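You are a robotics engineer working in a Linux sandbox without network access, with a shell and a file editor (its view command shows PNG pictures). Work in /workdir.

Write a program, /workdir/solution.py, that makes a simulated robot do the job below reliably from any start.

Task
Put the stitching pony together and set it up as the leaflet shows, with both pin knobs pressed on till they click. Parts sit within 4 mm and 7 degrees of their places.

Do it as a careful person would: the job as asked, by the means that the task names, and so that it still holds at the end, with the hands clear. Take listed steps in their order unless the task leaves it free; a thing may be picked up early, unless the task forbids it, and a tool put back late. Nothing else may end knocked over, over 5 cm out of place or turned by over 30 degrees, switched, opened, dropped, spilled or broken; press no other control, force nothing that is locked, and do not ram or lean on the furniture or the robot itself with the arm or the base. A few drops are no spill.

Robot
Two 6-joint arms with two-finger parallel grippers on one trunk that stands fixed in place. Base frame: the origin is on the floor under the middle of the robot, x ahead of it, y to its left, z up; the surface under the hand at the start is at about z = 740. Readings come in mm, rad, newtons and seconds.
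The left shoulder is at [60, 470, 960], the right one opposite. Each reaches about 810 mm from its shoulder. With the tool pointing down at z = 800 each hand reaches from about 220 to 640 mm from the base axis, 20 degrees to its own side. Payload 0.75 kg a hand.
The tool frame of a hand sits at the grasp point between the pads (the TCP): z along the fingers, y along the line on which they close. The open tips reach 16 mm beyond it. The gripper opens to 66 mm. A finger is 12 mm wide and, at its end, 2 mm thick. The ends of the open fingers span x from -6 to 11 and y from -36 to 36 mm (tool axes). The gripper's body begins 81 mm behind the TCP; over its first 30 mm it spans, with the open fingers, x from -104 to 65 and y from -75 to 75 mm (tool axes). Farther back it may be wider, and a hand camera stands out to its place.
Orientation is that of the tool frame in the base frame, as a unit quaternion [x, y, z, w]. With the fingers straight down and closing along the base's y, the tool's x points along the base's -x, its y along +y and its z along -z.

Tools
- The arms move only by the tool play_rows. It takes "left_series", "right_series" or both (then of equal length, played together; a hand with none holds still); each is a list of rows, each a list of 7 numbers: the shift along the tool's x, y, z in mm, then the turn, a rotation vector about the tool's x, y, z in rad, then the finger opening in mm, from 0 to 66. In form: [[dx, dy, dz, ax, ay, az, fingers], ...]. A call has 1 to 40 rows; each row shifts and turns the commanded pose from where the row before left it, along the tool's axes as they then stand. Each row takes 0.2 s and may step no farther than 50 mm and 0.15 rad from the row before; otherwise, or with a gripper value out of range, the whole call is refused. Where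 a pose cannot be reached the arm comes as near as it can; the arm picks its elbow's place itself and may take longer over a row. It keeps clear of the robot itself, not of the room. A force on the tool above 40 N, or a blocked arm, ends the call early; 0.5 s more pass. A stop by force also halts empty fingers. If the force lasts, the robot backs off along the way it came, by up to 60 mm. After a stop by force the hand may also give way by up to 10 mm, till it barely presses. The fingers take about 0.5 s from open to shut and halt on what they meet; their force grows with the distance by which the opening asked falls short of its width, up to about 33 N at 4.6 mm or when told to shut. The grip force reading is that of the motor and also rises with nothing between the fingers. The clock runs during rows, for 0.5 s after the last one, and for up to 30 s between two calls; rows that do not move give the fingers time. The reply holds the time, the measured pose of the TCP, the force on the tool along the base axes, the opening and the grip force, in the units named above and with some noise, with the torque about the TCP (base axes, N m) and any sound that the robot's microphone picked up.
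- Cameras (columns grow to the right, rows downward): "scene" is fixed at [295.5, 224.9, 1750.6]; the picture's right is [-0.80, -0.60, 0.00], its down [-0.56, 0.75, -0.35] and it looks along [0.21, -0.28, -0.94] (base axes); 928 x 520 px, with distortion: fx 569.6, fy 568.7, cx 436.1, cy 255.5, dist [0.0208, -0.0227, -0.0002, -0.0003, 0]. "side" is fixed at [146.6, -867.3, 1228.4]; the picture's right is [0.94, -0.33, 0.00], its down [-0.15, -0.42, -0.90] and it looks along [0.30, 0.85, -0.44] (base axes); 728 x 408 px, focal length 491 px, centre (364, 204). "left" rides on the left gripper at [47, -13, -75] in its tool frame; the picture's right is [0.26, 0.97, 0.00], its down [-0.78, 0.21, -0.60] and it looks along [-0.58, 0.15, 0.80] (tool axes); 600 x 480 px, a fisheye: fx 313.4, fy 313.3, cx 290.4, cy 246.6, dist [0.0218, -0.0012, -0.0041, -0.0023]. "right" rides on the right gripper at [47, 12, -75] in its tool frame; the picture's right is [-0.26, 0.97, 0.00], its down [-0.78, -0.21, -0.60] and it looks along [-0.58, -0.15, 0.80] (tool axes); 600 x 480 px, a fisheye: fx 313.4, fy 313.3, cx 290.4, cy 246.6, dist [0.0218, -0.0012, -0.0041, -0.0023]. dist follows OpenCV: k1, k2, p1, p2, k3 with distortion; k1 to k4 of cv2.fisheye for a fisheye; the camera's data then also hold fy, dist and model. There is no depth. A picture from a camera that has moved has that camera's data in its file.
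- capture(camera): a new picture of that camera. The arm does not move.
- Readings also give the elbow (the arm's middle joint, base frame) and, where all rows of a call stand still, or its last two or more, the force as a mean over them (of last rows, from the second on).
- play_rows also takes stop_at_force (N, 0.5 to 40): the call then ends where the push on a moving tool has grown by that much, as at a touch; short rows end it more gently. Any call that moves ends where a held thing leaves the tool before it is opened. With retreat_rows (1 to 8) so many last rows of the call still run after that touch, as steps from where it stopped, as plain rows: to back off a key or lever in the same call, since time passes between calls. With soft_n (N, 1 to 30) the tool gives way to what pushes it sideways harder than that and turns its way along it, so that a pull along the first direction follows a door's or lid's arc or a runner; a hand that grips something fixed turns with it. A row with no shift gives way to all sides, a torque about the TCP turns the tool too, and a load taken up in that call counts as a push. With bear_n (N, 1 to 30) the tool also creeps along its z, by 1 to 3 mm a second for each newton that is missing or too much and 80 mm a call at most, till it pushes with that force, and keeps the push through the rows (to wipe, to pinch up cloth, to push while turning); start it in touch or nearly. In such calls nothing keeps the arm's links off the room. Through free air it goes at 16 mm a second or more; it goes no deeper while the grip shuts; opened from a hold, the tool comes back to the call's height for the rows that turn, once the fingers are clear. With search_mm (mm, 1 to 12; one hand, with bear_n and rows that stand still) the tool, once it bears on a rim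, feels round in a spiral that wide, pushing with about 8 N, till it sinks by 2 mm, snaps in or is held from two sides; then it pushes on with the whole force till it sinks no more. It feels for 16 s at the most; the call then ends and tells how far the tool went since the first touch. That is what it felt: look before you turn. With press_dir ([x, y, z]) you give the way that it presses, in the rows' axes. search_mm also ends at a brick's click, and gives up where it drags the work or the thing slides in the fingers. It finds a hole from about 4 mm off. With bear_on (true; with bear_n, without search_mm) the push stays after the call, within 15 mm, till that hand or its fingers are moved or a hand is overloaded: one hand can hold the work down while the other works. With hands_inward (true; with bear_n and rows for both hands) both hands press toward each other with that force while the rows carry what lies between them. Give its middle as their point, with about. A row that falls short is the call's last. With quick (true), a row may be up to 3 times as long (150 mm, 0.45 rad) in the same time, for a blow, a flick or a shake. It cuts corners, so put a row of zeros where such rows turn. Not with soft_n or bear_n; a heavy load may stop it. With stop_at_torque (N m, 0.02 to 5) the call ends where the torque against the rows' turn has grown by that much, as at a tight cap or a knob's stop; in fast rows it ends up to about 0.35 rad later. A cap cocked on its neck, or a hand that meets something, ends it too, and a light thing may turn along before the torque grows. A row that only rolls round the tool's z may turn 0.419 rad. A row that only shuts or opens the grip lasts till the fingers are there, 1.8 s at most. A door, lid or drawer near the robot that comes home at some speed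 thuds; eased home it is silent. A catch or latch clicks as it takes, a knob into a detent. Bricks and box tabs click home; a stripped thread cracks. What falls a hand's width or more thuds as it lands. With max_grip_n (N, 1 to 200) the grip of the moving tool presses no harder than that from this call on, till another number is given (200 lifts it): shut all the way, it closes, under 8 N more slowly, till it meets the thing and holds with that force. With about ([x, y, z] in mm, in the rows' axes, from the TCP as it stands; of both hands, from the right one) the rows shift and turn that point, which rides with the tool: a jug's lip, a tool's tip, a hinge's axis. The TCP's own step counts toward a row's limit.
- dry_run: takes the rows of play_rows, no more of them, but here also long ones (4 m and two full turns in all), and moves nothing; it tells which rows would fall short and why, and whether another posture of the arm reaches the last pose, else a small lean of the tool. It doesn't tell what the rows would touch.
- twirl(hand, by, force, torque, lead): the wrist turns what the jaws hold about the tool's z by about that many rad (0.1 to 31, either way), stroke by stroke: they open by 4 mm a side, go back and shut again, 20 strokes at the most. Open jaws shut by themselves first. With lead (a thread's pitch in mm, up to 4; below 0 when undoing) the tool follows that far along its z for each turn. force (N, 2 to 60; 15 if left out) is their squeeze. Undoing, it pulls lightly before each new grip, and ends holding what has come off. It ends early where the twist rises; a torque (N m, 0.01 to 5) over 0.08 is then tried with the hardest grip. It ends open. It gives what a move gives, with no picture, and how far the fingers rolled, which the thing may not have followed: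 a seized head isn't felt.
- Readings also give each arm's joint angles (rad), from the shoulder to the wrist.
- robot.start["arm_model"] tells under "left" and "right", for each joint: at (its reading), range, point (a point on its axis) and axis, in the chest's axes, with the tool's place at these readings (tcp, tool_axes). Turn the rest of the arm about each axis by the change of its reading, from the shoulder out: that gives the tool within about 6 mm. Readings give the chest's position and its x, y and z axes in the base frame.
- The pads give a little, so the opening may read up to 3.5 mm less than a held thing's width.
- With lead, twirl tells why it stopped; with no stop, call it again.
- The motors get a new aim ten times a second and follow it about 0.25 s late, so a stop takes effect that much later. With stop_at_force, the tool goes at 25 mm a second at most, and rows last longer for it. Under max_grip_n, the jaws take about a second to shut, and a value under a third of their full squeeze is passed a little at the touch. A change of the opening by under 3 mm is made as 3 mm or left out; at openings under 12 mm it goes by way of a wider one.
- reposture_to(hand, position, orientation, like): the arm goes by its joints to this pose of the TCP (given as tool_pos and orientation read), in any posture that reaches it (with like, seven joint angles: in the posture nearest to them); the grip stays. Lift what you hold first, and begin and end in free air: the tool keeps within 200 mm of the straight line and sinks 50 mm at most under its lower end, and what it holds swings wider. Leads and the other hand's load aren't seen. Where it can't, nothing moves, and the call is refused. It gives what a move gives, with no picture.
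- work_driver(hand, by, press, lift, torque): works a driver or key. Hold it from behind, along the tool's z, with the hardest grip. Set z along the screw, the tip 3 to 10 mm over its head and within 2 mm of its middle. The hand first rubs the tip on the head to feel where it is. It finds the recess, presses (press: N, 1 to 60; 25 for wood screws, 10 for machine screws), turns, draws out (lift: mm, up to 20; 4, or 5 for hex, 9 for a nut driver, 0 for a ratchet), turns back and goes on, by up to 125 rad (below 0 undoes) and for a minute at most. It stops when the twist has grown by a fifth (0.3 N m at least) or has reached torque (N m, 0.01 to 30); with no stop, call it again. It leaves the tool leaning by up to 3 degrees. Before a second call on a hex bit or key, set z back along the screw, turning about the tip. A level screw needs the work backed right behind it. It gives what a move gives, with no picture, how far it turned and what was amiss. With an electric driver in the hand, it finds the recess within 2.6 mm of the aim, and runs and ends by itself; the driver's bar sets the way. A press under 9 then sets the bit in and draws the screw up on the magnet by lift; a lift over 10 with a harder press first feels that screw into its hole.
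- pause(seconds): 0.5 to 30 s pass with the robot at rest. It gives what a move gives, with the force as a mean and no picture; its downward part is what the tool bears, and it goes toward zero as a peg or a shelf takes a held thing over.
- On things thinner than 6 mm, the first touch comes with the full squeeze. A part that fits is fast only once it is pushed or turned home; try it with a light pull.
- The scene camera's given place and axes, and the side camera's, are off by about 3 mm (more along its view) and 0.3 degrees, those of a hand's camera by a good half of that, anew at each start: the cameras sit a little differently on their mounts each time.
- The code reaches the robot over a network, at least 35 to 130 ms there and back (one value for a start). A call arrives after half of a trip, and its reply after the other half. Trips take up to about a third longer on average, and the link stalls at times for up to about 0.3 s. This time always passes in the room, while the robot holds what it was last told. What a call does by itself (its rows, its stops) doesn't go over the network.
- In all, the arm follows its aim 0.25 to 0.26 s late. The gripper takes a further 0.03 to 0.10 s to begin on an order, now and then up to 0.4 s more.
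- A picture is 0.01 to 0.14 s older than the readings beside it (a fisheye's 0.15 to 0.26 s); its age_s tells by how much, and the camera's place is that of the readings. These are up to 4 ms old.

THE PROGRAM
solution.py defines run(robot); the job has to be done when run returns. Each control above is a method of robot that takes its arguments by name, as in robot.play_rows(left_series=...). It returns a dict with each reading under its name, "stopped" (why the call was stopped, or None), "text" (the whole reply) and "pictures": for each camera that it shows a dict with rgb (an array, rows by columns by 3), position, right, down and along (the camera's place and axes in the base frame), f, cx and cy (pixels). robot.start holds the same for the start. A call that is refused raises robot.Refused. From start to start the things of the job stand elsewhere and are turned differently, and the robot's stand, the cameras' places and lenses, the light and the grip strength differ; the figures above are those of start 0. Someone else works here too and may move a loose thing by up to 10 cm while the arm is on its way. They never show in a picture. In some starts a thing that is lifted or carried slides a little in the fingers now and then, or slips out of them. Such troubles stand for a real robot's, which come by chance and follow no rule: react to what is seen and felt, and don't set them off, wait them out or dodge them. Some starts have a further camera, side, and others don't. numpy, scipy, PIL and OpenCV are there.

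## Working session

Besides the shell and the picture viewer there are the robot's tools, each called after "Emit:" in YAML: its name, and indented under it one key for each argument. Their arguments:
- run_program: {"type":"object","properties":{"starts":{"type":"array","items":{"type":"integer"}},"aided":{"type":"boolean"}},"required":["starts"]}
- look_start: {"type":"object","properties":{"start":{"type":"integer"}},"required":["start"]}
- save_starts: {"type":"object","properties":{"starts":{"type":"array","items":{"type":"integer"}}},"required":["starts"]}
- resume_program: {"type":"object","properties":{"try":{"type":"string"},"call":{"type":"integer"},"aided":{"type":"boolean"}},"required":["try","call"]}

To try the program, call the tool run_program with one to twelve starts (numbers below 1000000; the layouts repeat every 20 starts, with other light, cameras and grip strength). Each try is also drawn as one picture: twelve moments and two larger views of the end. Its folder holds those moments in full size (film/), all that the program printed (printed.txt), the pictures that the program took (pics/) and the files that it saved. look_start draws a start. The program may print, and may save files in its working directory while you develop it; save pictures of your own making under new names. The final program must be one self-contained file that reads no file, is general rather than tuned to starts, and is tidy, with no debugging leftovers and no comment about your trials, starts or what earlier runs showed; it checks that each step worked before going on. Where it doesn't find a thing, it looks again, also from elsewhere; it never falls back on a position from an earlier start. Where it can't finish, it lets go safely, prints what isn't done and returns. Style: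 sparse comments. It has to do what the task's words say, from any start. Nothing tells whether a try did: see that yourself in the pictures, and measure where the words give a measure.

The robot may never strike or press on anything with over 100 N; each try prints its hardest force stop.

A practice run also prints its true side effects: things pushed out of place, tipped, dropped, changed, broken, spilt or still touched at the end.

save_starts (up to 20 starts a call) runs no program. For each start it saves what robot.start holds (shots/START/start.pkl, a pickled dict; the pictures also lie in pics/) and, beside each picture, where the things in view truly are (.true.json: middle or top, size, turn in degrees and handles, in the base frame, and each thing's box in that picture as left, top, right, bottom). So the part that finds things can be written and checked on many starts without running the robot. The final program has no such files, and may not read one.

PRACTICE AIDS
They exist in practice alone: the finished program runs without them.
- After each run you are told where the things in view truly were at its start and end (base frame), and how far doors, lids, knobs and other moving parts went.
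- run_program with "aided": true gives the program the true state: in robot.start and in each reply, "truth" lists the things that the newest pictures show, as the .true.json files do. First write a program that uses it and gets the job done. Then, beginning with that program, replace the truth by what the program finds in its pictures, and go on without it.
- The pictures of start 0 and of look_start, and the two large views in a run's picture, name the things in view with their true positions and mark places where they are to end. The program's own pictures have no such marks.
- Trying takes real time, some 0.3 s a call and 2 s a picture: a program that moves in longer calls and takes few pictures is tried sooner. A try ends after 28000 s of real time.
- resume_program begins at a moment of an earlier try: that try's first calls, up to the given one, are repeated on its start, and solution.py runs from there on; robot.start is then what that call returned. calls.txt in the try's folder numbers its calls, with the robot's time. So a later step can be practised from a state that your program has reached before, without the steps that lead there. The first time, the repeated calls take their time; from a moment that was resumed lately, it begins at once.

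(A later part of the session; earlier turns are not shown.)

```bash
cd /workdir; cat src/k_look.py; cat src/b_parts.py; cat dev/wrap.py; cat dev/show.py
```

```text
# ---------------------------------------------------------------- getting about and looking

TOUR = [((390, 130, 1070), (480, 0), -40), ((320, 120, 1050), (340, 40), 0), ((400, 340, 1060), (430, 300), -90),
        ((520, 230, 1070), (630, 110), 20), ((520, 430, 1040), (500, 170), -120), ((280, 340, 1020), (500, 150), -20)]


class Watcher(Rig):
    def room(self, arm, extra=()):
        return Room(self.scene, [arm.held], self.other(arm).limb.solids() + list(extra))

    def go(self, arm, q):
        """Takes an arm to a posture by a clear way, straight and slowly where it is tight; False if there is none."""
        room, limb, load = self.room(arm), arm.limb, arm.held

        def clearance(Q, limit):
            gap = room.arm_gap(limb, Q, limb.width if load else arm.opening, limit)
            if load:
                gap = np.minimum(gap, room.gap(load.shape, limb.tool_at(Q) @ load.T, limit, [(PLATFORM, pose())]))
            return gap
        if slack(q) < -.04:
            return False
        out, back = (way_out(clearance, limb, end) for end in (arm.q, q))
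        for margin in (24, 12, 5):
            corners = route(clearance, limb, out[-1], back[-1], margin)
            if corners:
                note('  way', arm.hand, len(out), margin, len(corners), len(back))
                if len(out) > 1:
                    arm.follow(out[1:])
                arm.travel(corners, (.7 if load else 1) * (.6 if margin < 20 else 1))
                if len(back) > 1:
                    arm.follow(back[-2::-1], 2)
                return True
        return False

    def spread(self, arm, opening):
        """Sets the empty fingers to an opening, after drawing back as far as that needs."""
        if abs(opening - arm.opening) > 1:
            Q, room = np.array([arm.q] + retreats(arm.limb, arm.q)), self.room(arm)
            gap = np.min([room.arm_gap(arm.limb, Q, width, 9) for width in np.linspace(arm.opening, opening, 5)], 0)
            if gap[0] < 7 and not any(self.go(arm, q) for q in Q[gap >= 7]):
                raise Trouble('no room to move the %s fingers' % arm.hand)
            arm.opening = opening

    def reach(self, arm, T):
        if not self.go(arm, arm.posture(T)):
            if not self.other(arm).pushing:
                self.park(self.other(arm))
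            if not self.go(arm, arm.posture(T)):
                raise Trouble('no clear way for the %s arm' % arm.hand)

    def park(self, *arms):
        for arm in arms or list(self.arms.values()) * 2:
            if np.abs(arm.q - PARK[arm.hand]).max() > .1 and self.go(arm, PARK[arm.hand]):
                arm.synchronise()

    def tour(self, raised=0.):
        """Pictures of the whole table, from the fixed cameras and from both hands."""
        self.park()
        shots = [self.shoot(name) for name in self.fixed_cameras]
        for arm in (arm for arm in self.arms.values() if not arm.held):
            side = np.array([1, 1 if arm.hand == 'left' else -1, 1])
            self.spread(arm, OPEN)
            for eye, target, heading in TOUR:
                Ts = arm.limb.gazes(np.r_[target, TABLE] * side, eye * side + EZ * raised, np.arange(36) * np.pi / 18)[0]
                Q = arm.limb.posture(Ts)
                q = Q[np.argmax(-Ts[:, :3, 0] @ (rz(heading * DEG)[:, 0] * side) - 10 * (slack(Q) < 0))]
                if self.room(arm).arm_gap(arm.limb, q[None], OPEN, 25)[0] > 20 and self.go(arm, q):
                    shots.append(self.shoot(arm.hand))
            self.park(arm)
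        return shots

    def survey(self):
        self.synchronise()
        for arm in sorted(self.arms.values(), key=lambda arm: -arm.tool[2, 3]):
            arm.travel([arm.posture(shifted(arm.tool, EZ * max(0, 1010 - arm.tool[2, 3]))), PARK[arm.hand]])
        for raised in (0, 30, 60):
            shots = self.tour(raised)
            if self.scene.calibrate(shots):
                self.scene.chart(shots)
                return True
        return False

    def look(self, name, things, shot=None, sure=()):
        """Takes a picture and follows the things in it; gives those that were seen."""
        shot, seen = shot or self.shoot(name), []
        for thing in dict.fromkeys(things):
            note(before := thing.pose)
            fit = self.scene.track(shot, thing, thing.mishaps()[:1 if thing in sure else None])
            note('    look', name, thing.kind.name, fit and (fit.good, np.trace(np.atleast_2d(fit.extra)[:3, :3]) ** .5, fit.share, int(fit.points), fit.surprise), between(before, thing.pose) * np.repeat([1, 1 / DEG], 3))
            seen += [thing] if fit and fit.good else []
            if thing is self.scene.base and fit and fit.points > 40 and fit.share < .22:
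                thing.lose()
                raise Trouble('the base has moved')
        note(shot)
        return seen

    def watch(self, cameras, things):
        """Follows things with several cameras; what one has seen, the next only refines."""
        seen = []
        for name in cameras:
            seen += self.look(name, things, sure=seen)
        return seen

    def peer(self, arm, watched, things=(), keep_off=(), **wishes):
        """Brings an empty hand to where its camera sees the watched points; False if it can't."""
        if arm.held:
            return False
        self.spread(arm, OPEN)
        blockers = self.scene.bodies(things) + self.other(arm).limb.solids()
        places = vantages(self.room(arm, keep_off), arm.limb, watched, blockers, **wishes)
        return any(self.go(arm, q) for q in itertools.islice(places, 4))

    def nearest(self, spot):
        return sorted(self.arms.values(), key=lambda arm: norm(arm.limb.origin - spot))

    def examine(self, thing, arm=None, near=None, views=1):
        """Has a hand look at a thing from nearby, from other sides if need be; None if that shows nothing sure."""
        arm, sight, seen, marks = arm or self.nearest(thing.middle)[0], None, 0, []
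        self.park(self.other(arm))
        for _ in range(views + 1):
            if seen < views and self.peer(arm, apply(thing.pose, thing.shape.face[:16]), [thing], across=sight, near=near):
                shot = self.shoot(arm.hand)
                seen += thing in self.look(arm.hand, [self.scene.base, thing.parent or thing, thing], shot)
                self.scene.try_reversed(shot, thing)
                marks.append(self.scene.presence(shot, thing))
                sight = unit(thing.middle - shot.pose[:3, 3])
        return True if seen else False if np.isfinite(marks).any() and np.nanmax(marks) < .4 else None

    def confirm(self, thing, arm=None, **wishes):
        """Examines a thing, and gives it up for lost if it isn't seen; one in its seat only if it is clearly gone."""
        there = self.examine(thing, arm, **wishes)
        if there is False or not (there or thing.seat or thing.searches):
            thing.lose()
        return thing.found

    def glance(self):
        """Checks in the fixed pictures that things are still where they were."""
        shots = [self.shoot(name) for name in self.fixed_cameras]
        for thing in [self.scene.base, self.scene.rack, self.scene.tray] + self.scene.parts:
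            marks = [self.scene.presence(shot, thing) for shot in shots if thing.found]
            if np.isfinite(marks).any() and np.nanmax(marks) < .3 and not thing.doubted:
                note('MISSING', thing.kind.name, marks)
                thing.doubted = True
                if thing.kind.fixture:
                    thing.lose()
                    return self.find_again(thing)
                self.confirm(thing)

    def find_again(self, thing):
        """Searches for a thing round where it last was, and then all over the table."""
        scene, last = self.scene, thing.middle
        self.park()
        shots = [self.shoot(name) for name in self.fixed_cameras]
        hint = scene.seek(thing, shots, last, 140, True, .3) or scene.seek(thing, shots, anyhow=True, enough=.45)
        spot, thing.found, sight = thing.middle if hint else np.r_[last[:2], TABLE + 20], False, None
        note('HINT', thing.kind.name, hint, thing.merit, spot)
        for arm in self.nearest(spot)[:1] * 2 + self.nearest(spot)[1:]:
            self.park(self.other(arm))
            unknown = [(UNKNOWN, pose(np.r_[spot[:2], TABLE]))]
            if self.peer(arm, spot + grid((-25, 25), (-25, 25), 0), keep_off=unknown, across=sight, far=1.3):
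                shots.append(self.shoot(arm.hand))
                self.look(arm.hand, [scene.base] * scene.base.found, shots[-1])
                sight = unit(spot - shots[-1].pose[:3, 3])
        thing.found = hint
        if not scene.seek(thing, shots, spot, 140, True, .5):
            note('TOUR', thing.kind.name, thing.merit)
            shots += self.tour(20)
            any(scene.seek(thing, shots, *how) for how in (
                (None, np.inf, False, .62), (last, 140, True, .42), (None, np.inf, True, .55), (last, 220, True, .33),
                (None, np.inf, True, .4)))
        note('FOUND', thing.kind.name, thing.found, thing.merit, thing.middle, thing.pose[2, :3])
        thing.searches += 1
# ---------------------------------------------------------------- the kit

WALNUT, BEECH, RED, BLACK, STEEL, CREAM, BLUE, GOLD, ORANGE, YELLOW, GREEN, BENCH = range(12)

# Clouds of (r, b, g) = log of (red/green, blue/green, green) against the bench: mean, spread, slopes r:g, b:g, b:r.
COLOURS = {
    WALNUT: [((.32, -.23, -1.14), (.07, .04, .24), (-.01, .00, -.88)),
             ((.27, -.15, -.53), (.04, .03, .13), (-.10, -.01, -.84))],
    BEECH: [((.27, -.37, -.50), (.05, .05, .25), (-.05, -.02, -1.11)),
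            ((.22, -.30, .07), (.03, .04, .10), (-.07, .02, -.68)),
            ((.12, -.26, .09), (.07, .04, .09), (-.02, .00, -.31))],
    RED: [((.79, -.12, -1.48), (.12, .04, .19), (-.07, .03, -.23)),
          ((.77, -.08, -.80), (.09, .03, .12), (-.41, .01, -.27))],
    BLACK: [((.05, -.03, -1.44), (.04, .04, .22), (-.07, .02, -.35)),
            ((.02, .01, -.80), (.03, .03, .23), (-.05, .02, -.37))],
    CREAM: [((.00, -.04, .31), (.05, .04, .10), (.10, -.19, -.83))],
    BLUE: [((-.22, .34, -1.15), (.08, .04, .15), (.03, -.09, -.68))],
    GOLD: [((.27, -.91, -.63), (.03, .16, .14), (.06, -.09, -4.04))],
    ORANGE: [((.62, -.48, -.84), (.07, .06, .18), (.10, -.07, -1.58)),
             ((.49, -.38, -.24), (.10, .09, .13), (-.41, .19, -.77))],
    YELLOW: [((.19, -.64, -.41), (.03, .06, .21), (-.03, -.14, -1.25)),
             ((.06, -.45, .25), (.08, .07, .10), (.00, -.16, -1.40))],
    GREEN: [((-.19, -.19, -.73), (.06, .06, .28), (.07, .06, .49)),
            ((-.21, -.16, -.19), (.04, .03, .09), (.01, .00, .33))],
    BENCH: [((.01, -.01, -.48), (.06, .04, .23), (.06, -.06, -.88)),
            ((.00, .00, -.04), (.02, .02, .11), (.01, -.02, -.19))],
}


def about(middle, width):
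    return middle - width / 2, middle + width / 2


def grid(x, y, z):
    return np.array(list(itertools.product(np.atleast_1d(x), np.atleast_1d(y), np.atleast_1d(z))), float)


class Kind:
    """A sort of thing: its shape, the half turns that leave it the same, and pinches as (axis, width, middles)."""

    def __init__(self, name, shape, halves=(), pinches=(), turned=False, leans=False):
        self.name, self.shape, self.pinches, self.turned, self.leans = name, shape, pinches, turned, leans
        self.fixture = not pinches
        turns = [np.eye(3)] + [rot(axis * np.pi) for axis in halves]
        self.alike = np.array([self.about_middle(R) for R in turns])
        if turned:
            self.alike = np.array([S @ pose(R=rz(a)) for S in self.alike for a in np.arange(24) * np.pi / 12])
        self.mats = np.unique(shape.face_mat)
        self.rests = []
        for T in [pose(-shape.centre * [1, 1, 0])] + shape.rests():
            if all((S[:3, :3] @ T[2, :3]) @ U[2, :3] < .985 for U in self.rests for S in self.alike):
                self.rests.append(T)

    def about_middle(self, R):
        return pose(self.shape.middle - R @ self.shape.middle, R)

    def apart(self, A, B):
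        """Distance and angle between two poses, allowing for the symmetries."""
        D = inv(A) @ B @ self.alike
        cosine = D[:, 2, 2] if self.turned else (np.trace(D[:, :3, :3], axis1=1, axis2=2) - 1) / 2
        return norm(apply(A, self.shape.middle) - apply(B, self.shape.middle)), np.arccos(np.clip(cosine.max(), -1, 1))


def jaw_section(*corners):
    return Piece([(x, y, z) for x, z in corners for y in span(43.8)], BEECH)


def bar_handle():
    outline = [(31.5, 16.8)] + [(75.5 + 12 * np.sin(a), 4.8 + 12 * np.cos(a)) for a in np.linspace(0, np.pi / 2, 6)]
    return Piece([(x, side * y, z) for x, y in outline for side in (1, -1) for z in (.1, 13.9)], BEECH)


def reel(name, thread):
    shape = Shape(cylinder(19, 0, 3, CREAM), cylinder(17.8, 3, 46, thread), cylinder(19, 46, 49, CREAM),
                  cylinder(5.5, 0, 49))
    return Kind(name, shape, [EX], [(EY, 37, grid(0, 0, (24.5, 33))), (EZ, 49, grid(0, 10, 24.5))], turned=True)


BASE = Kind('base', Shape(
    box(320, 110, (1.5, 23.8), WALNUT), box(91.4, 71.7, (23.8, 41.6), WALNUT), box(15.5, 31.5, (28.5, 41.6)),
    *[box(about(x, 17.5), 45.5, (13.5, 41.6)) for x in (-24, 24)],
    *[cylinder(7.6, 7.5, 23.8, at=(-128, y)) for y in (-28, 28)],
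    cylinder(9.7, 7.5, 23.8, at=(126, 27)), box(about(126, 35.7), about(-26, 23.7), (16.6, 23.8))))
BASE_BY_MORTISES = Kind('base', BASE.shape, [], [(EX, 30.5, grid(0, (-10, 0, 10), (33, 37)))])
SPACER = Kind('spacer', Shape(
    box(31, 43.8, (12, 81.8), WALNUT), box(13.6, 29.7, (.2, 12), WALNUT), box(31, 22, about(48, 16.1))),
    [EZ], [(EY, 43.8, grid((-7, 0, 7), 0, (30, 48, 68))), (EX, 31, grid(0, (-10, 0, 10), (26, 69)))], leans=True)
JAW = Kind('jaw', Shape(
    jaw_section((-8, .6), (8, .6), (8, 112), (-8, 112)), jaw_section((8, 112), (-8, 112), (9, 142), (19.7, 142)),
    jaw_section((9, 142), (19.7, 142), (9, 167.3), (19.7, 167.3)), box(16, 21.9, about(64, 16))),
    [], [(EY, 43.8, np.vstack([grid(0, 0, (20, 45, 65, 85, 105)), [(7, 0, 127), (14.3, 0, 150)]])),
         (EX, 16, grid(0, (-12, 0, 12), (20, 42, 86, 102))), (EX, 10.7, grid(14.3, (-12, 0, 12), 155))], leans=True)
COVER = Kind('cover', Shape(box(18, 50.5, (0, 22.6), RED), box(12.6, 45.6, (0, 19.3))),
             [EZ], [(EY, 50.5, np.vstack([grid(0, 0, 12), grid((-4, 0, 4), 0, 17)])),
                    (EX, 18, grid(0, (-14, 0, 14), (12, 18)))])
BAR = Kind('draw bar', Shape(
    bar_handle(), stack([(-87.5, 13.7, about(7, 8.4)), (-80.9, 19.8, (0, 14)), (31.5, 19.8, (0, 14))], BEECH, axis=0),
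    box((-63.8, -44.3), 9, (0, 14))),
    [EX], [(EY, 33.6, grid((42, 56, 70), 0, (7, 10))), (EY, 19.8, grid((-25, 0, 20), 0, 7)),
           (EZ, 13.8, grid((45, 72), (-8, 0, 8), 7))])
WASHER = Kind('washer', Shape(box(11.8, 39.6, (0, 33.6), BLACK), box(11.8, 22.4, about(16.8, 16.3))),
              [EX, EY, EZ], [(EY, 39.6, grid((-2, 0), 0, (16.8, 24))), (EX, 11.8, grid(0, (-10, 0, 10), 29)),
                             (EZ, 33.6, grid(0, (0, 10), 16.8))])
WEDGE = Kind('wedge', Shape(box(16.8, 19.6, (30.2, 55.6), WALNUT), stack([(0, 9, 8), (30.2, 17.2, 8)], WALNUT)),
             [EZ], [(EY, 19.6, grid(0, 0, (41, 47))), (EX, 16.8, grid(0, 0, (41, 47)))])
PIN = Kind('reel pin', Shape(cylinder(7, 0, 16, STEEL), lathe([(16, 4.95), (75.8, 4.95), (77.3, 3.45)], STEEL)),
           [], [(EY, 9.9, grid(0, 0, (36, 50, 64)))], turned=True)
BLUE_REEL, GOLD_REEL = reel('blue reel', BLUE), reel('gold reel', GOLD)
KNOB = Kind('knob', Shape(lathe([(0, 10.45), (12.7, 10.45), (16.4, 8.3), (18, 2)], BLACK), cylinder(5.2, 0, 11)),
            [], [(EY, 20.9, grid(0, 0, (8, 11)))], turned=True)
NEEDLE_CASE = Kind('needle case', Shape(lathe([(0, 8.9), (59.8, 8.9), (62, 7.5)], ORANGE)),
                   [], [(EY, 17.8, grid(0, 0, (34, 48)))], turned=True)
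WAX = Kind('beeswax', Shape(box(33.5, 21.5, (0, 23.4), YELLOW)),
           [EX, EY, EZ], [(EY, 21.5, grid(0, 0, (12, 17))), (EX, 33.5, grid(0, 0, (12, 17))),
                          (EZ, 23.4, grid(0, (0, 5), 11.7))])
RACK = Kind('rack', Shape(box(230, 71.7, (0, 24), GREEN),
                          *[box(about(x, w), 18.3, (7, 24)) for x, w in ((78, 46.3), (0, 46.3), (-78, 32.3))]))
TRAY = Kind('pin tray', Shape(box(190, 52, (0, 24), GREEN), box(about(72, 15.3), 9.7, (7, 24)),
                              *[cylinder(r, 7, 24, at=(x, 0)) for x, r in ((-72, 8), (-26, 8), (22, 10))]))
TRAY_PINS = (pose((-72, 0, 7)), pose((-26, 0, 7)))
UNKNOWN = Shape(cylinder(90, 0, 120, BLACK), step=8)
LEAFLET = Kind('leaflet', Shape(stack([(3, (0, 4), 420), (263, (147, 151), 420)], CREAM), step=4))


class Seat:
    """Where a part goes in its holder: it comes in over the travel against out, guided by its host, locked by its key."""

    def __init__(self, holder, kind, T, travel, host=None, out=EZ, force=9., straddle=0., shorts=()):
        self.holder, self.kind, self.T, self.travel, self.host, self.out = holder, kind, T, travel, host, unit(out)
        self.force, self.straddle, self.shorts, self.upright = force, straddle, shorts, self.out[2] > .9
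        self.thing, self.key, self.settled, self.clicked = None, None, None, kind is not KNOB
        self.charge, self.troubles, self.mends = 0., 0, 0
        self.deep = max(travel / 2, travel - 12) if self.upright and kind is not WEDGE else travel - 3.5

    @property
    def locked(self):
        return self.clicked if self.kind is KNOB else self.key is not None and self.key.settled is not None

    @property
    def outward(self):
        return self.holder.pose[:3, :3] @ self.out

    @property
    def guide(self):
        return self.host.thing if self.host and self.host.thing else self.holder

    def place(self, s=0.):
        """The part's pose in the room when it still has s to go."""
        T = shifted(self.T, self.out * s)
        return self.guide.pose @ (T if self.guide is self.holder else inv(self.host.T) @ T)

    def gauge(self, T):
        """How far a part at T has to go, how far it is off to the side, and by what angle."""
        d = apply(T, self.kind.shape.middle) - apply(self.place(), self.kind.shape.middle)
        return d @ self.outward, norm(np.cross(d, self.outward)), self.kind.apart(self.place(), T)[1]


def leaflet_steps(base):
    seat = functools.partial(Seat, base)
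    spacer = seat(SPACER, pose((0, 0, 29.6)), 12)
    jaws = [seat(JAW, pose((-24, 0, 13.6)), 28), seat(JAW, pose((24, 0, 13.6), rz(np.pi)), 28)]
    covers = [seat(COVER, jaw.T @ pose((14.4, 0, 148.2)), 20, jaw) for jaw in jaws]
    bar = seat(BAR, pose((.8, 0, 70)), 119, out=EX, force=3, shorts=(20, 45, 70))
    washer = seat(WASHER, pose((-38.2, 0, 60.2)), 55, bar, -EX, 6, 31, (15, 30))
    wedge = seat(WEDGE, pose((-54, 0, 53.6)), 30, bar, (-.05, 0, 1), 27)
    pins = [seat(PIN, pose((-128, y, 8)), 16) for y in (28, -28)]
    reels = [seat(kind, pin.T @ pose(EZ * 16.3), 61, pin, straddle=22) for kind, pin in zip((BLUE_REEL, GOLD_REEL), pins)]
    knobs = [seat(KNOB, pin.T @ pose(EZ * 67.6), 10, pin) for pin in pins]
    for locked, key in zip([spacer, *jaws, bar, washer, *pins, *reels], [bar] * 3 + [wedge] * 2 + reels + knobs):
        locked.key = key
    return [[spacer], jaws, covers, [bar], [washer], [wedge], pins, reels, knobs,
            [seat(NEEDLE_CASE, pose((126, 27, 7.5)), 16.5), seat(WAX, pose((126, -26, 16.6)), 7.5)]]


def rack_seats(rack):
    return [Seat(rack, JAW, pose((x, 0, 6.4), rz(a * DEG)), 17) for x in (0, 78) for a in (90, -90)]
# ---- dev wrapper
import pickle as _pk, time as _time, json as _json, os as _os, traceback as _tb
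np.set_printoptions(suppress=True, precision=2, linewidth=220, floatmode='fixed')
_S = dict(calls=0, pics=0, t=0.)
def _f(x):
    if isinstance(x, (float, np.floating)): return '%.2f' % x
    if isinstance(x, np.ndarray): return '[' + ' '.join('%.1f' % v for v in x.ravel()) + ']'
    if isinstance(x, (tuple, list)): return '(' + ' '.join(map(_f, x)) + ')'
    return str(x).replace('\n', '|')
_KINDS = {k: v for k, v in globals().items() if isinstance(v, Kind)}
_FIX = {**_KINDS, **{k + '.shape': v.shape for k, v in _KINDS.items()}, 'PALM': PALM, 'UNK': UNKNOWN, 'UL': UPPER_LINK, 'FL': FORE_LINK, 'F1': FINGER_SHADOWS[1], 'F2': FINGER_SHADOWS[-1]}
_FIX.update({'class.' + k: v for k, v in list(globals().items()) if isinstance(v, type) and v.__module__ == Kind.__module__})
class _P(_pk.Pickler):
    ids = {id(v): k for k, v in _FIX.items()}
    def persistent_id(self, o): return 'robot' if isinstance(o, _Robot) else self.ids.get(id(o))
class _U(_pk.Unpickler):
    def persistent_load(self, k): return _S.get('robot') if k == 'robot' else _FIX[k]
def note(*a):
    if isinstance(a[0], np.ndarray): return
    if isinstance(a[0], Shot):
        s = a[0]; s.refresh()
        with open('shots.pkl', 'ab') as f: _P(f).dump(dict(n=s.number, call=_S['calls'], name=s.name, pose=s.pose, bodies=s.world.bodies(), blockers=s.blockers))
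        return
    with open('log.txt', 'a') as f: f.write('%d/%d %s\n' % (_S['calls'], _S['pics'], ' '.join(map(_f, a))))
class _Robot:
    def __init__(self, r): self.r, self.start, self.Refused = r, r.start, r.Refused
    def __getattr__(self, name):
        def call(**k):
            _S['calls'] += 1
            out = getattr(self.r, name)(**k)
            if name == 'capture':
                _S['pics'] += 1
                if 'heard' in (out.get('text') or ''): note('  TEXT capture', out['text'][-200:])
                if _S['pics'] == 1: note('  KEYS', list(out), out.get('text'))
                p = dict(out['pictures'][k['camera']]); ok, buf = cv2.imencode('.png', p.pop('rgb'), [cv2.IMWRITE_PNG_COMPRESSION, 1])
                _os.makedirs('my', exist_ok=True); _pk.dump((p, buf), open('my/%d.pkl' % _S['pics'], 'wb'))
            else:
                _S['t'] = out.get('t', _S['t'])
                odd = [l for l in out['text'].split('\n') if not l.startswith(('t:', 'left_', 'right_', 'chest', 'left joints', 'right joints', 'stopped'))]
                if odd or out['stopped']: note('  TEXT', out['stopped'], odd)
            return out
        return call
_shoot = Rig.shoot
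def _shoot2(self, name):
    s = _shoot(self, name); s.number = _S['pics']; return s
Rig.shoot = _shoot2
_advance = Job.advance
def _advance2(self):
    if not any(a.held for a in self.arms.values()):
        with open('snap%d.pkl' % _S['calls'], 'wb') as f: _P(f).dump((self, {k: _S[k] for k in ('calls', 'pics')}))
    note('== advance', 'cpu', _time.process_time(), 't', _S['t'])
    if _S['calls'] > _CFG.get('calls', 3000): return False
    if _CFG.get('seats') is not None and sum(t.seat is not None for t in self.scene.parts) >= _CFG['seats']: return False
    return _advance(self)
Job.advance = _advance2
_run = run
def run(robot):
    global _CFG, Job
    cv2.setNumThreads(1)
    _CFG = _json.load(open('/workdir/dev/cfg.json'))
    _S['robot'] = robot = _Robot(robot)
    if _CFG.get('resume'):
        job, st = _U(open(_CFG['resume'], 'rb')).load(); _S.update(st)
        [(a.__dict__.setdefault('pushing', None), a.__dict__.setdefault('told', a.opening)) for a in job.arms.values()]; [s.__dict__.update({k: v for k, v in n.__dict__.items() if k not in s.__dict__ or k in ('force', 'out', 'T', 'lean')}) for s, n in zip(job.seats, [x for st in leaflet_steps(None) for x in st])]
        job.take(robot.start); Job = lambda r: job
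    import builtins; builtins.print = lambda *a: note('PRINT', *a)
    try: _run(robot)
    except Exception: note('CRASH', _tb.format_exc()[-1500:])
    note('== end', 'cpu', _time.process_time(), 't', _S['t'])
"""show.py run n[:cx,cy,half] ... -> v/a.png"""
from sv import *
import sys
run=glob.glob('/workdir/runs/'+sys.argv[1]+'*')[0]; R=records(run); ims=[]
for a in sys.argv[2:]:
    raw=a.endswith('r'); a=a.rstrip('r'); n,_,box=a.partition(':'); n=int(n); d=R.get(n); v=View('x',picture(run,n))
    k=1. if not box else 300/int(box.split(',')[2])
    if d: v.pose,v.blockers=d['pose'],d['blockers']
    im=draw(v,d['bodies'] if d and not raw else [],k)
    if box:
        cx,cy,h=map(int,box.split(',')); x0,y0=max(int((cx-h)*k),0),max(int((cy-.8*h)*k),0); im=im[y0:y0+480,x0:x0+600].copy()
    cv2.putText(im,str(n),(5,20),0,.7,(0,255,255),2); ims.append(im)
sheet(ims,min(len(ims),3),'/workdir/v/a.png',(600,480) if len(ims)>1 else None)
```

```bash
cd /workdir; grep -n -E "TEXT" runs/045_start111/log.txt | cut -c1-250 | head -20; cd dev; python3 show.py 045_start111 146 147 148 149 150 151
```

```text
321:270/93   TEXT stopped in row 4 (left hand): it sank and bears again, or is held from two sides; the commanded pose is now the measured one (the left tool went since the first touch: [-1.3, 0.3, -26.7])
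```

View /workdir/v/a.png

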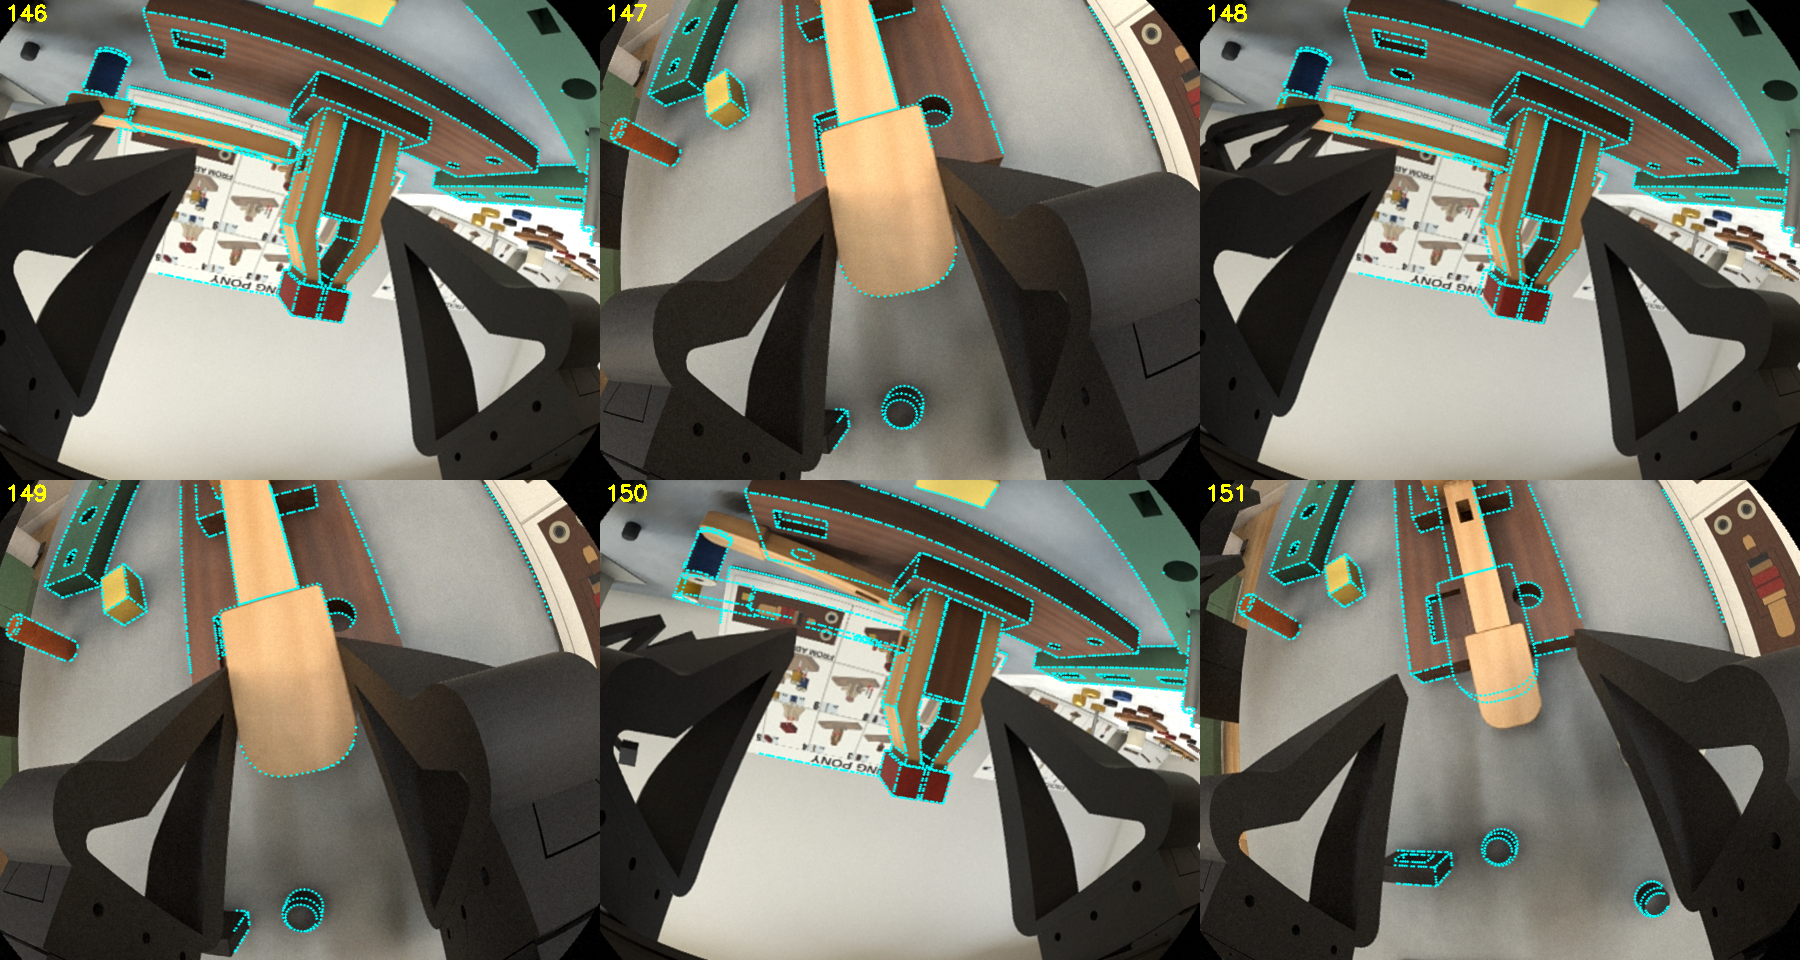

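```bash
cd /workdir; cat src/f_world.py
```

```text
# ---------------------------------------------------------------- the estimate of the whole scene

class Frame:
    """A pose relative to a parent frame; its error is six entries of the world's covariance."""

    def __init__(self, world, T, parent=None, shift=0., turn=0.):
        self.world, self.T, self.parent = world, T, parent
        self.slot = slice(6 * len(world.frames), 6 * len(world.frames) + 6)
        world.frames.append(self)
        world.cov = np.pad(world.cov, (0, 6))
        self.forget(spread_of(pose(), shift, turn))

    @property
    def pose(self):
        return self.T if self.parent is None else self.parent.pose @ self.T

    def own_jacobian(self):
        return np.eye(6)

    def step(self, d):
        self.T = stepped(self.T, d)

    def jacobian(self, relative_to=None):
        J = np.zeros((6, len(self.world.cov))) if self.parent is None else adjoint(inv(self.T)) @ self.parent.jacobian()
        J[:, self.slot] = self.own_jacobian()
        if relative_to is not None:
            J -= adjoint(inv(self.pose) @ relative_to.pose) @ relative_to.jacobian()
        return J

    def doubt(self, relative_to=None):
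        J = self.jacobian(relative_to)
        return J @ self.world.cov @ J.T + 1e-10 * np.eye(6)

    def forget(self, cov):
        self.world.cov[self.slot], self.world.cov[:, self.slot] = 0, 0
        self.world.cov[self.slot, self.slot] = cov

    def loosen(self, cov):
        self.world.cov[self.slot, self.slot] += cov

    def attach(self, parent, S=np.eye(4)):
        """Changes its parent, and moves its own axes by S, without moving it."""
        A = np.eye(len(self.world.cov))
        A[self.slot] = adjoint(inv(S)) @ self.jacobian(parent)
        self.T, self.parent = (self.pose if parent is None else inv(parent.pose) @ self.pose) @ S, parent
        self.world.cov = A @ self.world.cov @ A.T


class Joints(Frame):
    """The tool as the joints give it; its error lies in the joints' zeros."""

    def __init__(self, world, shoulder):
        self.q, self.zeros = np.zeros(6), np.zeros(6)
        super().__init__(world, pose(), shoulder)

    def own_jacobian(self):
        return tool_jacobian(self.q + self.zeros)

    def step(self, d):
        self.zeros = self.zeros + d
        self.T = links(self.q + self.zeros)[2]


class Limb:
    """Where one arm and its camera truly are."""

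    def __init__(self, world, hand, shoulder):
        self.hand, self.width, self.origin = hand, OPEN, shoulder
        self.shoulder = Frame(world, pose(shoulder))
        self.joints = Joints(world, self.shoulder)
        self.tool = Frame(world, pose(), self.joints)
        self.camera = Frame(world, camera_mount(hand), self.tool, (1.2, 1.2, 2.4), .14)
        self.forget()

    def forget(self):
        self.shoulder.T = pose(self.origin)
        self.shoulder.forget(spread_of(pose(), (4, 4, 1.5), (.4, .4, .05)))
        self.joints.forget(np.diag((np.array([1, .8, .8, 2.5, 2, 2.5]) * DEG) ** 2))

    def read(self, q, width):
        moved = np.abs(q - self.joints.q).max()
        self.joints.q, self.width = q, width
        self.joints.step(np.zeros(6))
        if moved > .12:
            self.tool.T = pose()
            self.tool.forget(spread_of(pose(), .3, .08))
            self.joints.loosen(np.eye(6) * (.004 * DEG) ** 2)
        else:
            self.tool.loosen(spread_of(pose(), .03 + 1.5 * moved, .01 + .4 * moved))

    def posture(self, T):
        """The joint readings at which the tool truly stands at T."""
        return posture(inv(self.shoulder.T) @ T) - self.joints.zeros

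    def tool_at(self, q):
        return self.shoulder.T @ links(q + self.joints.zeros)[2]

    def gazes(self, target, eyes, rolls):
        """Tool poses, by eye and roll, that show the target in the clear upper middle of the hand's picture."""
        mount = self.camera.T
        gaze = turn_onto(mount[:3, :3] @ unit([0, -.3, 1]), EZ)
        way = unit(target - np.atleast_2d(eyes))
        facing = spin(2, np.arctan2(way[:, 1], way[:, 0])) @ spin(1, np.arccos(way[:, 2]))
        R = facing[:, None] @ spin(2, rolls) @ gaze
        return poses(np.atleast_2d(eyes)[:, None] - R @ mount[:3, 3], R)

    def solids(self, own_camera=False, q=None):
        tool = self.tool.pose if q is None else self.tool_at(q)
        fingers = [(FINGER_SHADOWS[side], tool @ pose((0, side * self.width / 2, 0))) for side in (1, -1)]
        upper, fore, _ = links((self.joints.q if q is None else q) + self.joints.zeros)
        rest = [(PALM, tool), (FORE_LINK, self.shoulder.T @ fore), (UPPER_LINK, self.shoulder.T @ upper)]
        return fingers if own_camera else fingers + rest


class Thing(Frame):
    def __init__(self, world, kind):
        super().__init__(world, pose())
        self.kind, self.shape, self.found, self.seat = kind, kind.shape, False, None
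        self.merit, self.upset, self.doubted, self.searches, self.shunned = 0., False, False, 0, []
        self.nudged = 0

    @property
    def middle(self):
        return apply(self.pose, self.shape.middle)

    def put(self, T, parent=None, shift=4., turn=5.):
        """Sets it down at T, relative to the parent; flat on the table, it can only slide and spin."""
        self.T, self.parent, self.found = T, parent, True
        rest = resting(self.kind, T) if parent is None else None
        if rest is None:
            self.forget(spread_of(T, shift, turn, self.shape.middle))
        else:
            self.T = rest
            self.forget(spread_of(rest, (shift, shift, .3), (.2, .2, turn), self.shape.middle))

    def unseat(self):
        if self.seat:
            self.seat.thing, self.seat.settled, self.seat.clicked, self.seat = None, None, self.kind is not KNOB, None
        self.attach(None)

    def lose(self):
        if not (self.seat and self.seat.locked):
            self.unseat()
            self.found, self.upset, self.searches, self.shunned = False, True, 0, []

    def mishaps(self):
        """Ever wider doubts, for what may have befallen it since it was last seen."""
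        T, middle = self.T, self.shape.middle
        if any(self.parent is limb.tool for limb in self.world.limbs.values()):
            return [spread_of(T, (d, .1, d), (.2 + d / 5, 3 * d, .2 + d / 5), apply(inv(T), PAD)) for d in (.4, 3, 8)]
        if self.seat:
            sizes = (.2,) if self.seat.locked else (.2, 4, 14)
            return [spread_of(T, d / 6 + d * np.abs(self.seat.out), d / 3, middle) for d in sizes]
        free = float(resting(self.kind, self.pose) is None)
        return [spread_of(T, np.array([1, 1, free]) * d, np.array([free, free, 1]) * d * 60 / self.shape.radius, middle)
                for d in (0, 3, 10)]


def resting(kind, T, height=3., tilt=3.5):
    """The pose flat on the table that is next to T, if there is one."""
    middle = kind.shape.middle
    ups = np.array([S[:3, :3] @ U[2, :3] for U in kind.rests for S in kind.alike])
    up = ups[(ups @ T[2, :3]).argmax()]
    if kind.turned and abs(up[2]) < .99:
        up = np.r_[unit(T[2, :2]) * norm(up[:2]), up[2]]
    R = turn_onto(T[:3, :3] @ up, EZ) @ T[:3, :3]
    flat = pose(apply(T, middle) - R @ middle, R)
    lift = TABLE - apply(flat, kind.shape.hull)[:, 2].min() + (kind.shape.lo[2] if up[2] > .99 else 0)
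    return shifted(flat, EZ * lift) if abs(lift) < height and up @ T[2, :3] > np.cos(tilt * DEG) else None


class Shot(View):
    """A picture together with the state of the robot when it was taken."""

    def __init__(self, world, name, picture):
        super().__init__(name, picture, world.greys.get(name))
        world.greys.setdefault(name, self.grey)
        if name not in world.cameras:
            world.cameras[name] = Frame(world, self.nominal, None, (3.5, 3.5, 6), .4)
        self.camera, self.world = world.cameras[name], world
        self.readings = {hand: (limb.joints.q, limb.width) for hand, limb in world.limbs.items()}
        self.refresh()

    def refresh(self):
        self.pose = self.camera.pose
        self.blockers = [solid for hand, limb in self.world.limbs.items() for solid in limb.solids(hand == self.name)]

    def backdrop(self):
        """Which pixels look past the table."""
        width, height = self.lens.size
        rays = self.lens.rays(grid(np.arange(1.5, height, 4), np.arange(1.5, width, 4), 0)[:, 1::-1]) @ self.pose[:3, :3].T
        spots = self.pose[:3, 3] + rays * (self.pose[2, 3] - TABLE) / np.maximum(-rays[:, 2:], 1e-3)
        off = np.uint8(self.world.inset(spots) < 0).reshape(len(np.arange(1.5, height, 4)), -1)
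        return cv2.resize(off, (width, height), interpolation=cv2.INTER_NEAREST) > 0

    def bare(self, spots):
        """The chance that the bare table shows at these points; nan where they are out of view."""
        P = apply(inv(self.pose), spots)
        uv = self.lens.project(P)
        return np.where(self.lens.sees(uv) & (P[..., 2] > 10), self.chance(BENCH, uv) + self.chance(CREAM, uv), np.nan)


class World:
    def __init__(self, shoulders):
        self.frames, self.cov, self.greys, self.things = [], np.zeros((0, 0)), {}, []
        self.edge = np.array([200., 0.])
        self.limbs = {hand: Limb(self, hand, shoulders[hand]) for hand in HANDS}
        self.cameras = {hand: limb.camera for hand, limb in self.limbs.items()}

    def add(self, kind):
        self.things.append(Thing(self, kind))
        return self.things[-1]

    def inset(self, P):
        """How far points lie within the part of the table that is in use."""
        x, y = P[..., 0], P[..., 1]
        return np.minimum(np.minimum(x - self.edge[0] - self.edge[1] * y, 1000 - x), 780 - np.abs(y))

    def bodies(self, without=()):
        return [(t.shape, t.pose) for t in self.things if t.found and t not in without]

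    def correct(self, frame, reference, X, H, g=np.zeros(6)):
        """Takes in that the frame was measured at X from the reference, with information H and gradient g there."""
        taken = np.zeros(len(self.cov))
        for _ in range(3):
            J = frame.jacobian(reference)
            gain = self.cov @ J.T @ np.linalg.inv(np.eye(6) + H @ J @ self.cov @ J.T)
            now = frame.pose if reference is None else inv(reference.pose) @ frame.pose
            change = gain @ (g + H @ (between(now, X) + J @ taken)) - taken
            taken += change
            for f in self.frames:
                f.step(change[f.slot])
            if np.abs(change).max() < .2:
                break
        self.cov -= gain @ H @ J @ self.cov
        self.cov = (self.cov + self.cov.T) / 2

    def recall(self, readings):
        for hand, (q, width) in readings.items():
            self.limbs[hand].read(q, width)

    def haze(self, shot, thing, cov):
        """How far (px) the thing may be from where it is expected in the shot; None if it is out of view."""
        X = inv(shot.pose) @ thing.pose
        P = thing.shape.face[:60]
        P = P[shot.lens.sees(shot.lens.project(apply(X, P)))]
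        if len(P) < 6:
            return None
        rays = P[::6] - inv(X)[:3, 3]
        levers, sight = np.array([np.c_[np.eye(3), -skew(p)] for p in P[::6]]), unit(rays)[:, :, None]
        levers -= sight * (sight.transpose(0, 2, 1) @ levers)
        return np.sqrt(np.einsum('nij,jk,nik->n', levers, cov, levers).max()) * shot.lens.f[0] / norm(rays).mean()

    def match_colours(self, shot, thing, cov, haze):
        T, shape = thing.pose, thing.shape
        evidence, stiffness = Evidence(shot, thing.kind, self.bodies([thing]), 1 + haze / 25), np.linalg.inv(cov)

        def score(Ts):
            D = inv(T) @ Ts
            d = np.c_[D[:, :3, 3], Rotation.from_matrix(D[:, :3, :3]).as_rotvec()]
            return evidence.score(Ts, 500) - shape.area / 1500 * ((d @ stiffness) * d).sum(1)
        trials = scatter(np.tile(T, (300, 1, 1)), cov, 1.2)
        return climb(score, trials[np.argsort(-score(trials))[:3]], lambda Ts, s: scatter(Ts, cov, .8 * s), 12)[0][0]

    def measure(self, shot, thing, extra=0.):
        """Fits one thing in a shot, about where it may be; None if too little of it can be seen."""
        shot.refresh()
        T, cov = thing.pose, thing.doubt(shot.camera) + extra
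        haze, guess, reach = self.haze(shot, thing, cov), None, 2 * cov
        if haze is None:
            return None
        if haze > 9 and STEEL not in thing.kind.mats:
            guess, size = self.match_colours(shot, thing, cov, haze), thing.shape.radius
            rough = spread_of(guess, 2.5 + size / 30, 1 + 200 / size, thing.shape.middle)
            reach = np.linalg.inv(np.linalg.inv(rough) + np.linalg.inv(2 * cov))
        fit = Fit(thing.shape, T, cov, [shot], self.bodies([thing]), guess, reach)
        if fit.points < 8:
            return None
        d = between(T, fit.T)
        fit.surprise = np.sqrt(d @ np.linalg.solve(cov, d))
        return fit

    def track(self, shot, thing, doubts=(0.,), enough=.55):
        """Follows a thing in a shot, with the first of the doubts that explains it well; gives the fit or None."""
        best = None
        for k, extra in enumerate(doubts):
            fit = self.measure(shot, thing, extra)
            if fit is None:
                break
            fit.extra = extra
            fit.good = fit.share > enough + .06 * k and fit.hits > 6 + k * thing.shape.radius / 3
            fit.good &= fit.surprise < (5.5 if k < 2 else 3.5)
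            if best is None or fit.good and fit.share > best.share + .1 * (best.surprise < 5.5):
                best = fit
            if best.good and best.share > .74:
                break
        if best and best.good:
            thing.loosen(best.extra)
            self.correct(thing, shot.camera, inv(shot.pose) @ best.T, best.H, best.g)
            shot.refresh()
        return best

    def try_reversed(self, shot, thing):
        """Turns a thing end for end if it fits a close picture better so; of a cover, only the end face tells."""
        endwise = abs(unit(thing.middle - shot.pose[:3, 3]) @ thing.pose[:3, 2]) > .55
        fallen = thing.upset and thing.kind.turned and abs(thing.pose[2, 2]) < .5
        if thing.seat or not (fallen or endwise and thing.kind in (COVER, KNOB)):
            return
        flip, marks = thing.kind.about_middle(rx(np.pi)), []
        for _ in range(2):
            fit = self.measure(shot, thing, thing.mishaps()[int(fallen)])
            marks.append(fit.hits + fit.inner_hits - .4 * fit.points if fit else 0)
            thing.attach(thing.parent, flip)
        if marks[1] > max(marks[0], 0) + 3:
            thing.attach(thing.parent, flip)
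        note('  reversed?', thing.kind.name, marks, 'FLIPPED' * bool(marks[1] > max(marks[0], 0) + 3))

    def presence(self, shot, thing):
        """How well a thing shows where it should, by its colour or, steel, by its edges; nan if it is mostly hidden."""
        if STEEL in thing.kind.mats:
            fit = self.measure(shot, thing) if shot.name in HANDS else None
            return fit.share if fit and fit.points > 40 else np.nan
        bodies, eye = [(thing.shape, thing.pose)] + self.bodies([thing]), shot.pose[:3, 3]
        P = apply(thing.pose, thing.shape.face[:120] - 1.5 * thing.shape.face_normal[:120])
        uv = shot.lens.project(apply(inv(shot.pose), P))
        _, who, mat = cast(bodies + shot.blockers, eye, unit(P - eye))
        own = (who == 0) & (mat != CREAM) & shot.lens.sees(uv)
        return shot.chance(mat[own], uv[own]).mean() if own.mean() > .33 else np.nan

    def fit_fingers(self, shot):
        """Finds how the camera sits on the hand from the open fingers in its picture."""
        limb = self.limbs[shot.name]
        blades = Shape(*[Piece(FINGERS[s].pieces[0].verts + (0, s * limb.width / 2, 0), BLACK) for s in (1, -1)])
        blades.rank[blades.points[:, 2] < -28] = np.inf
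        shot.refresh()
        shot.blockers = []
        fit = Fit(blades, limb.tool.pose, limb.tool.doubt(limb.camera), [shot], [])
        if fit.share > .4:
            self.correct(limb.tool, limb.camera, inv(shot.pose) @ fit.T, fit.H, fit.g)
        shot.refresh()
        return fit
```

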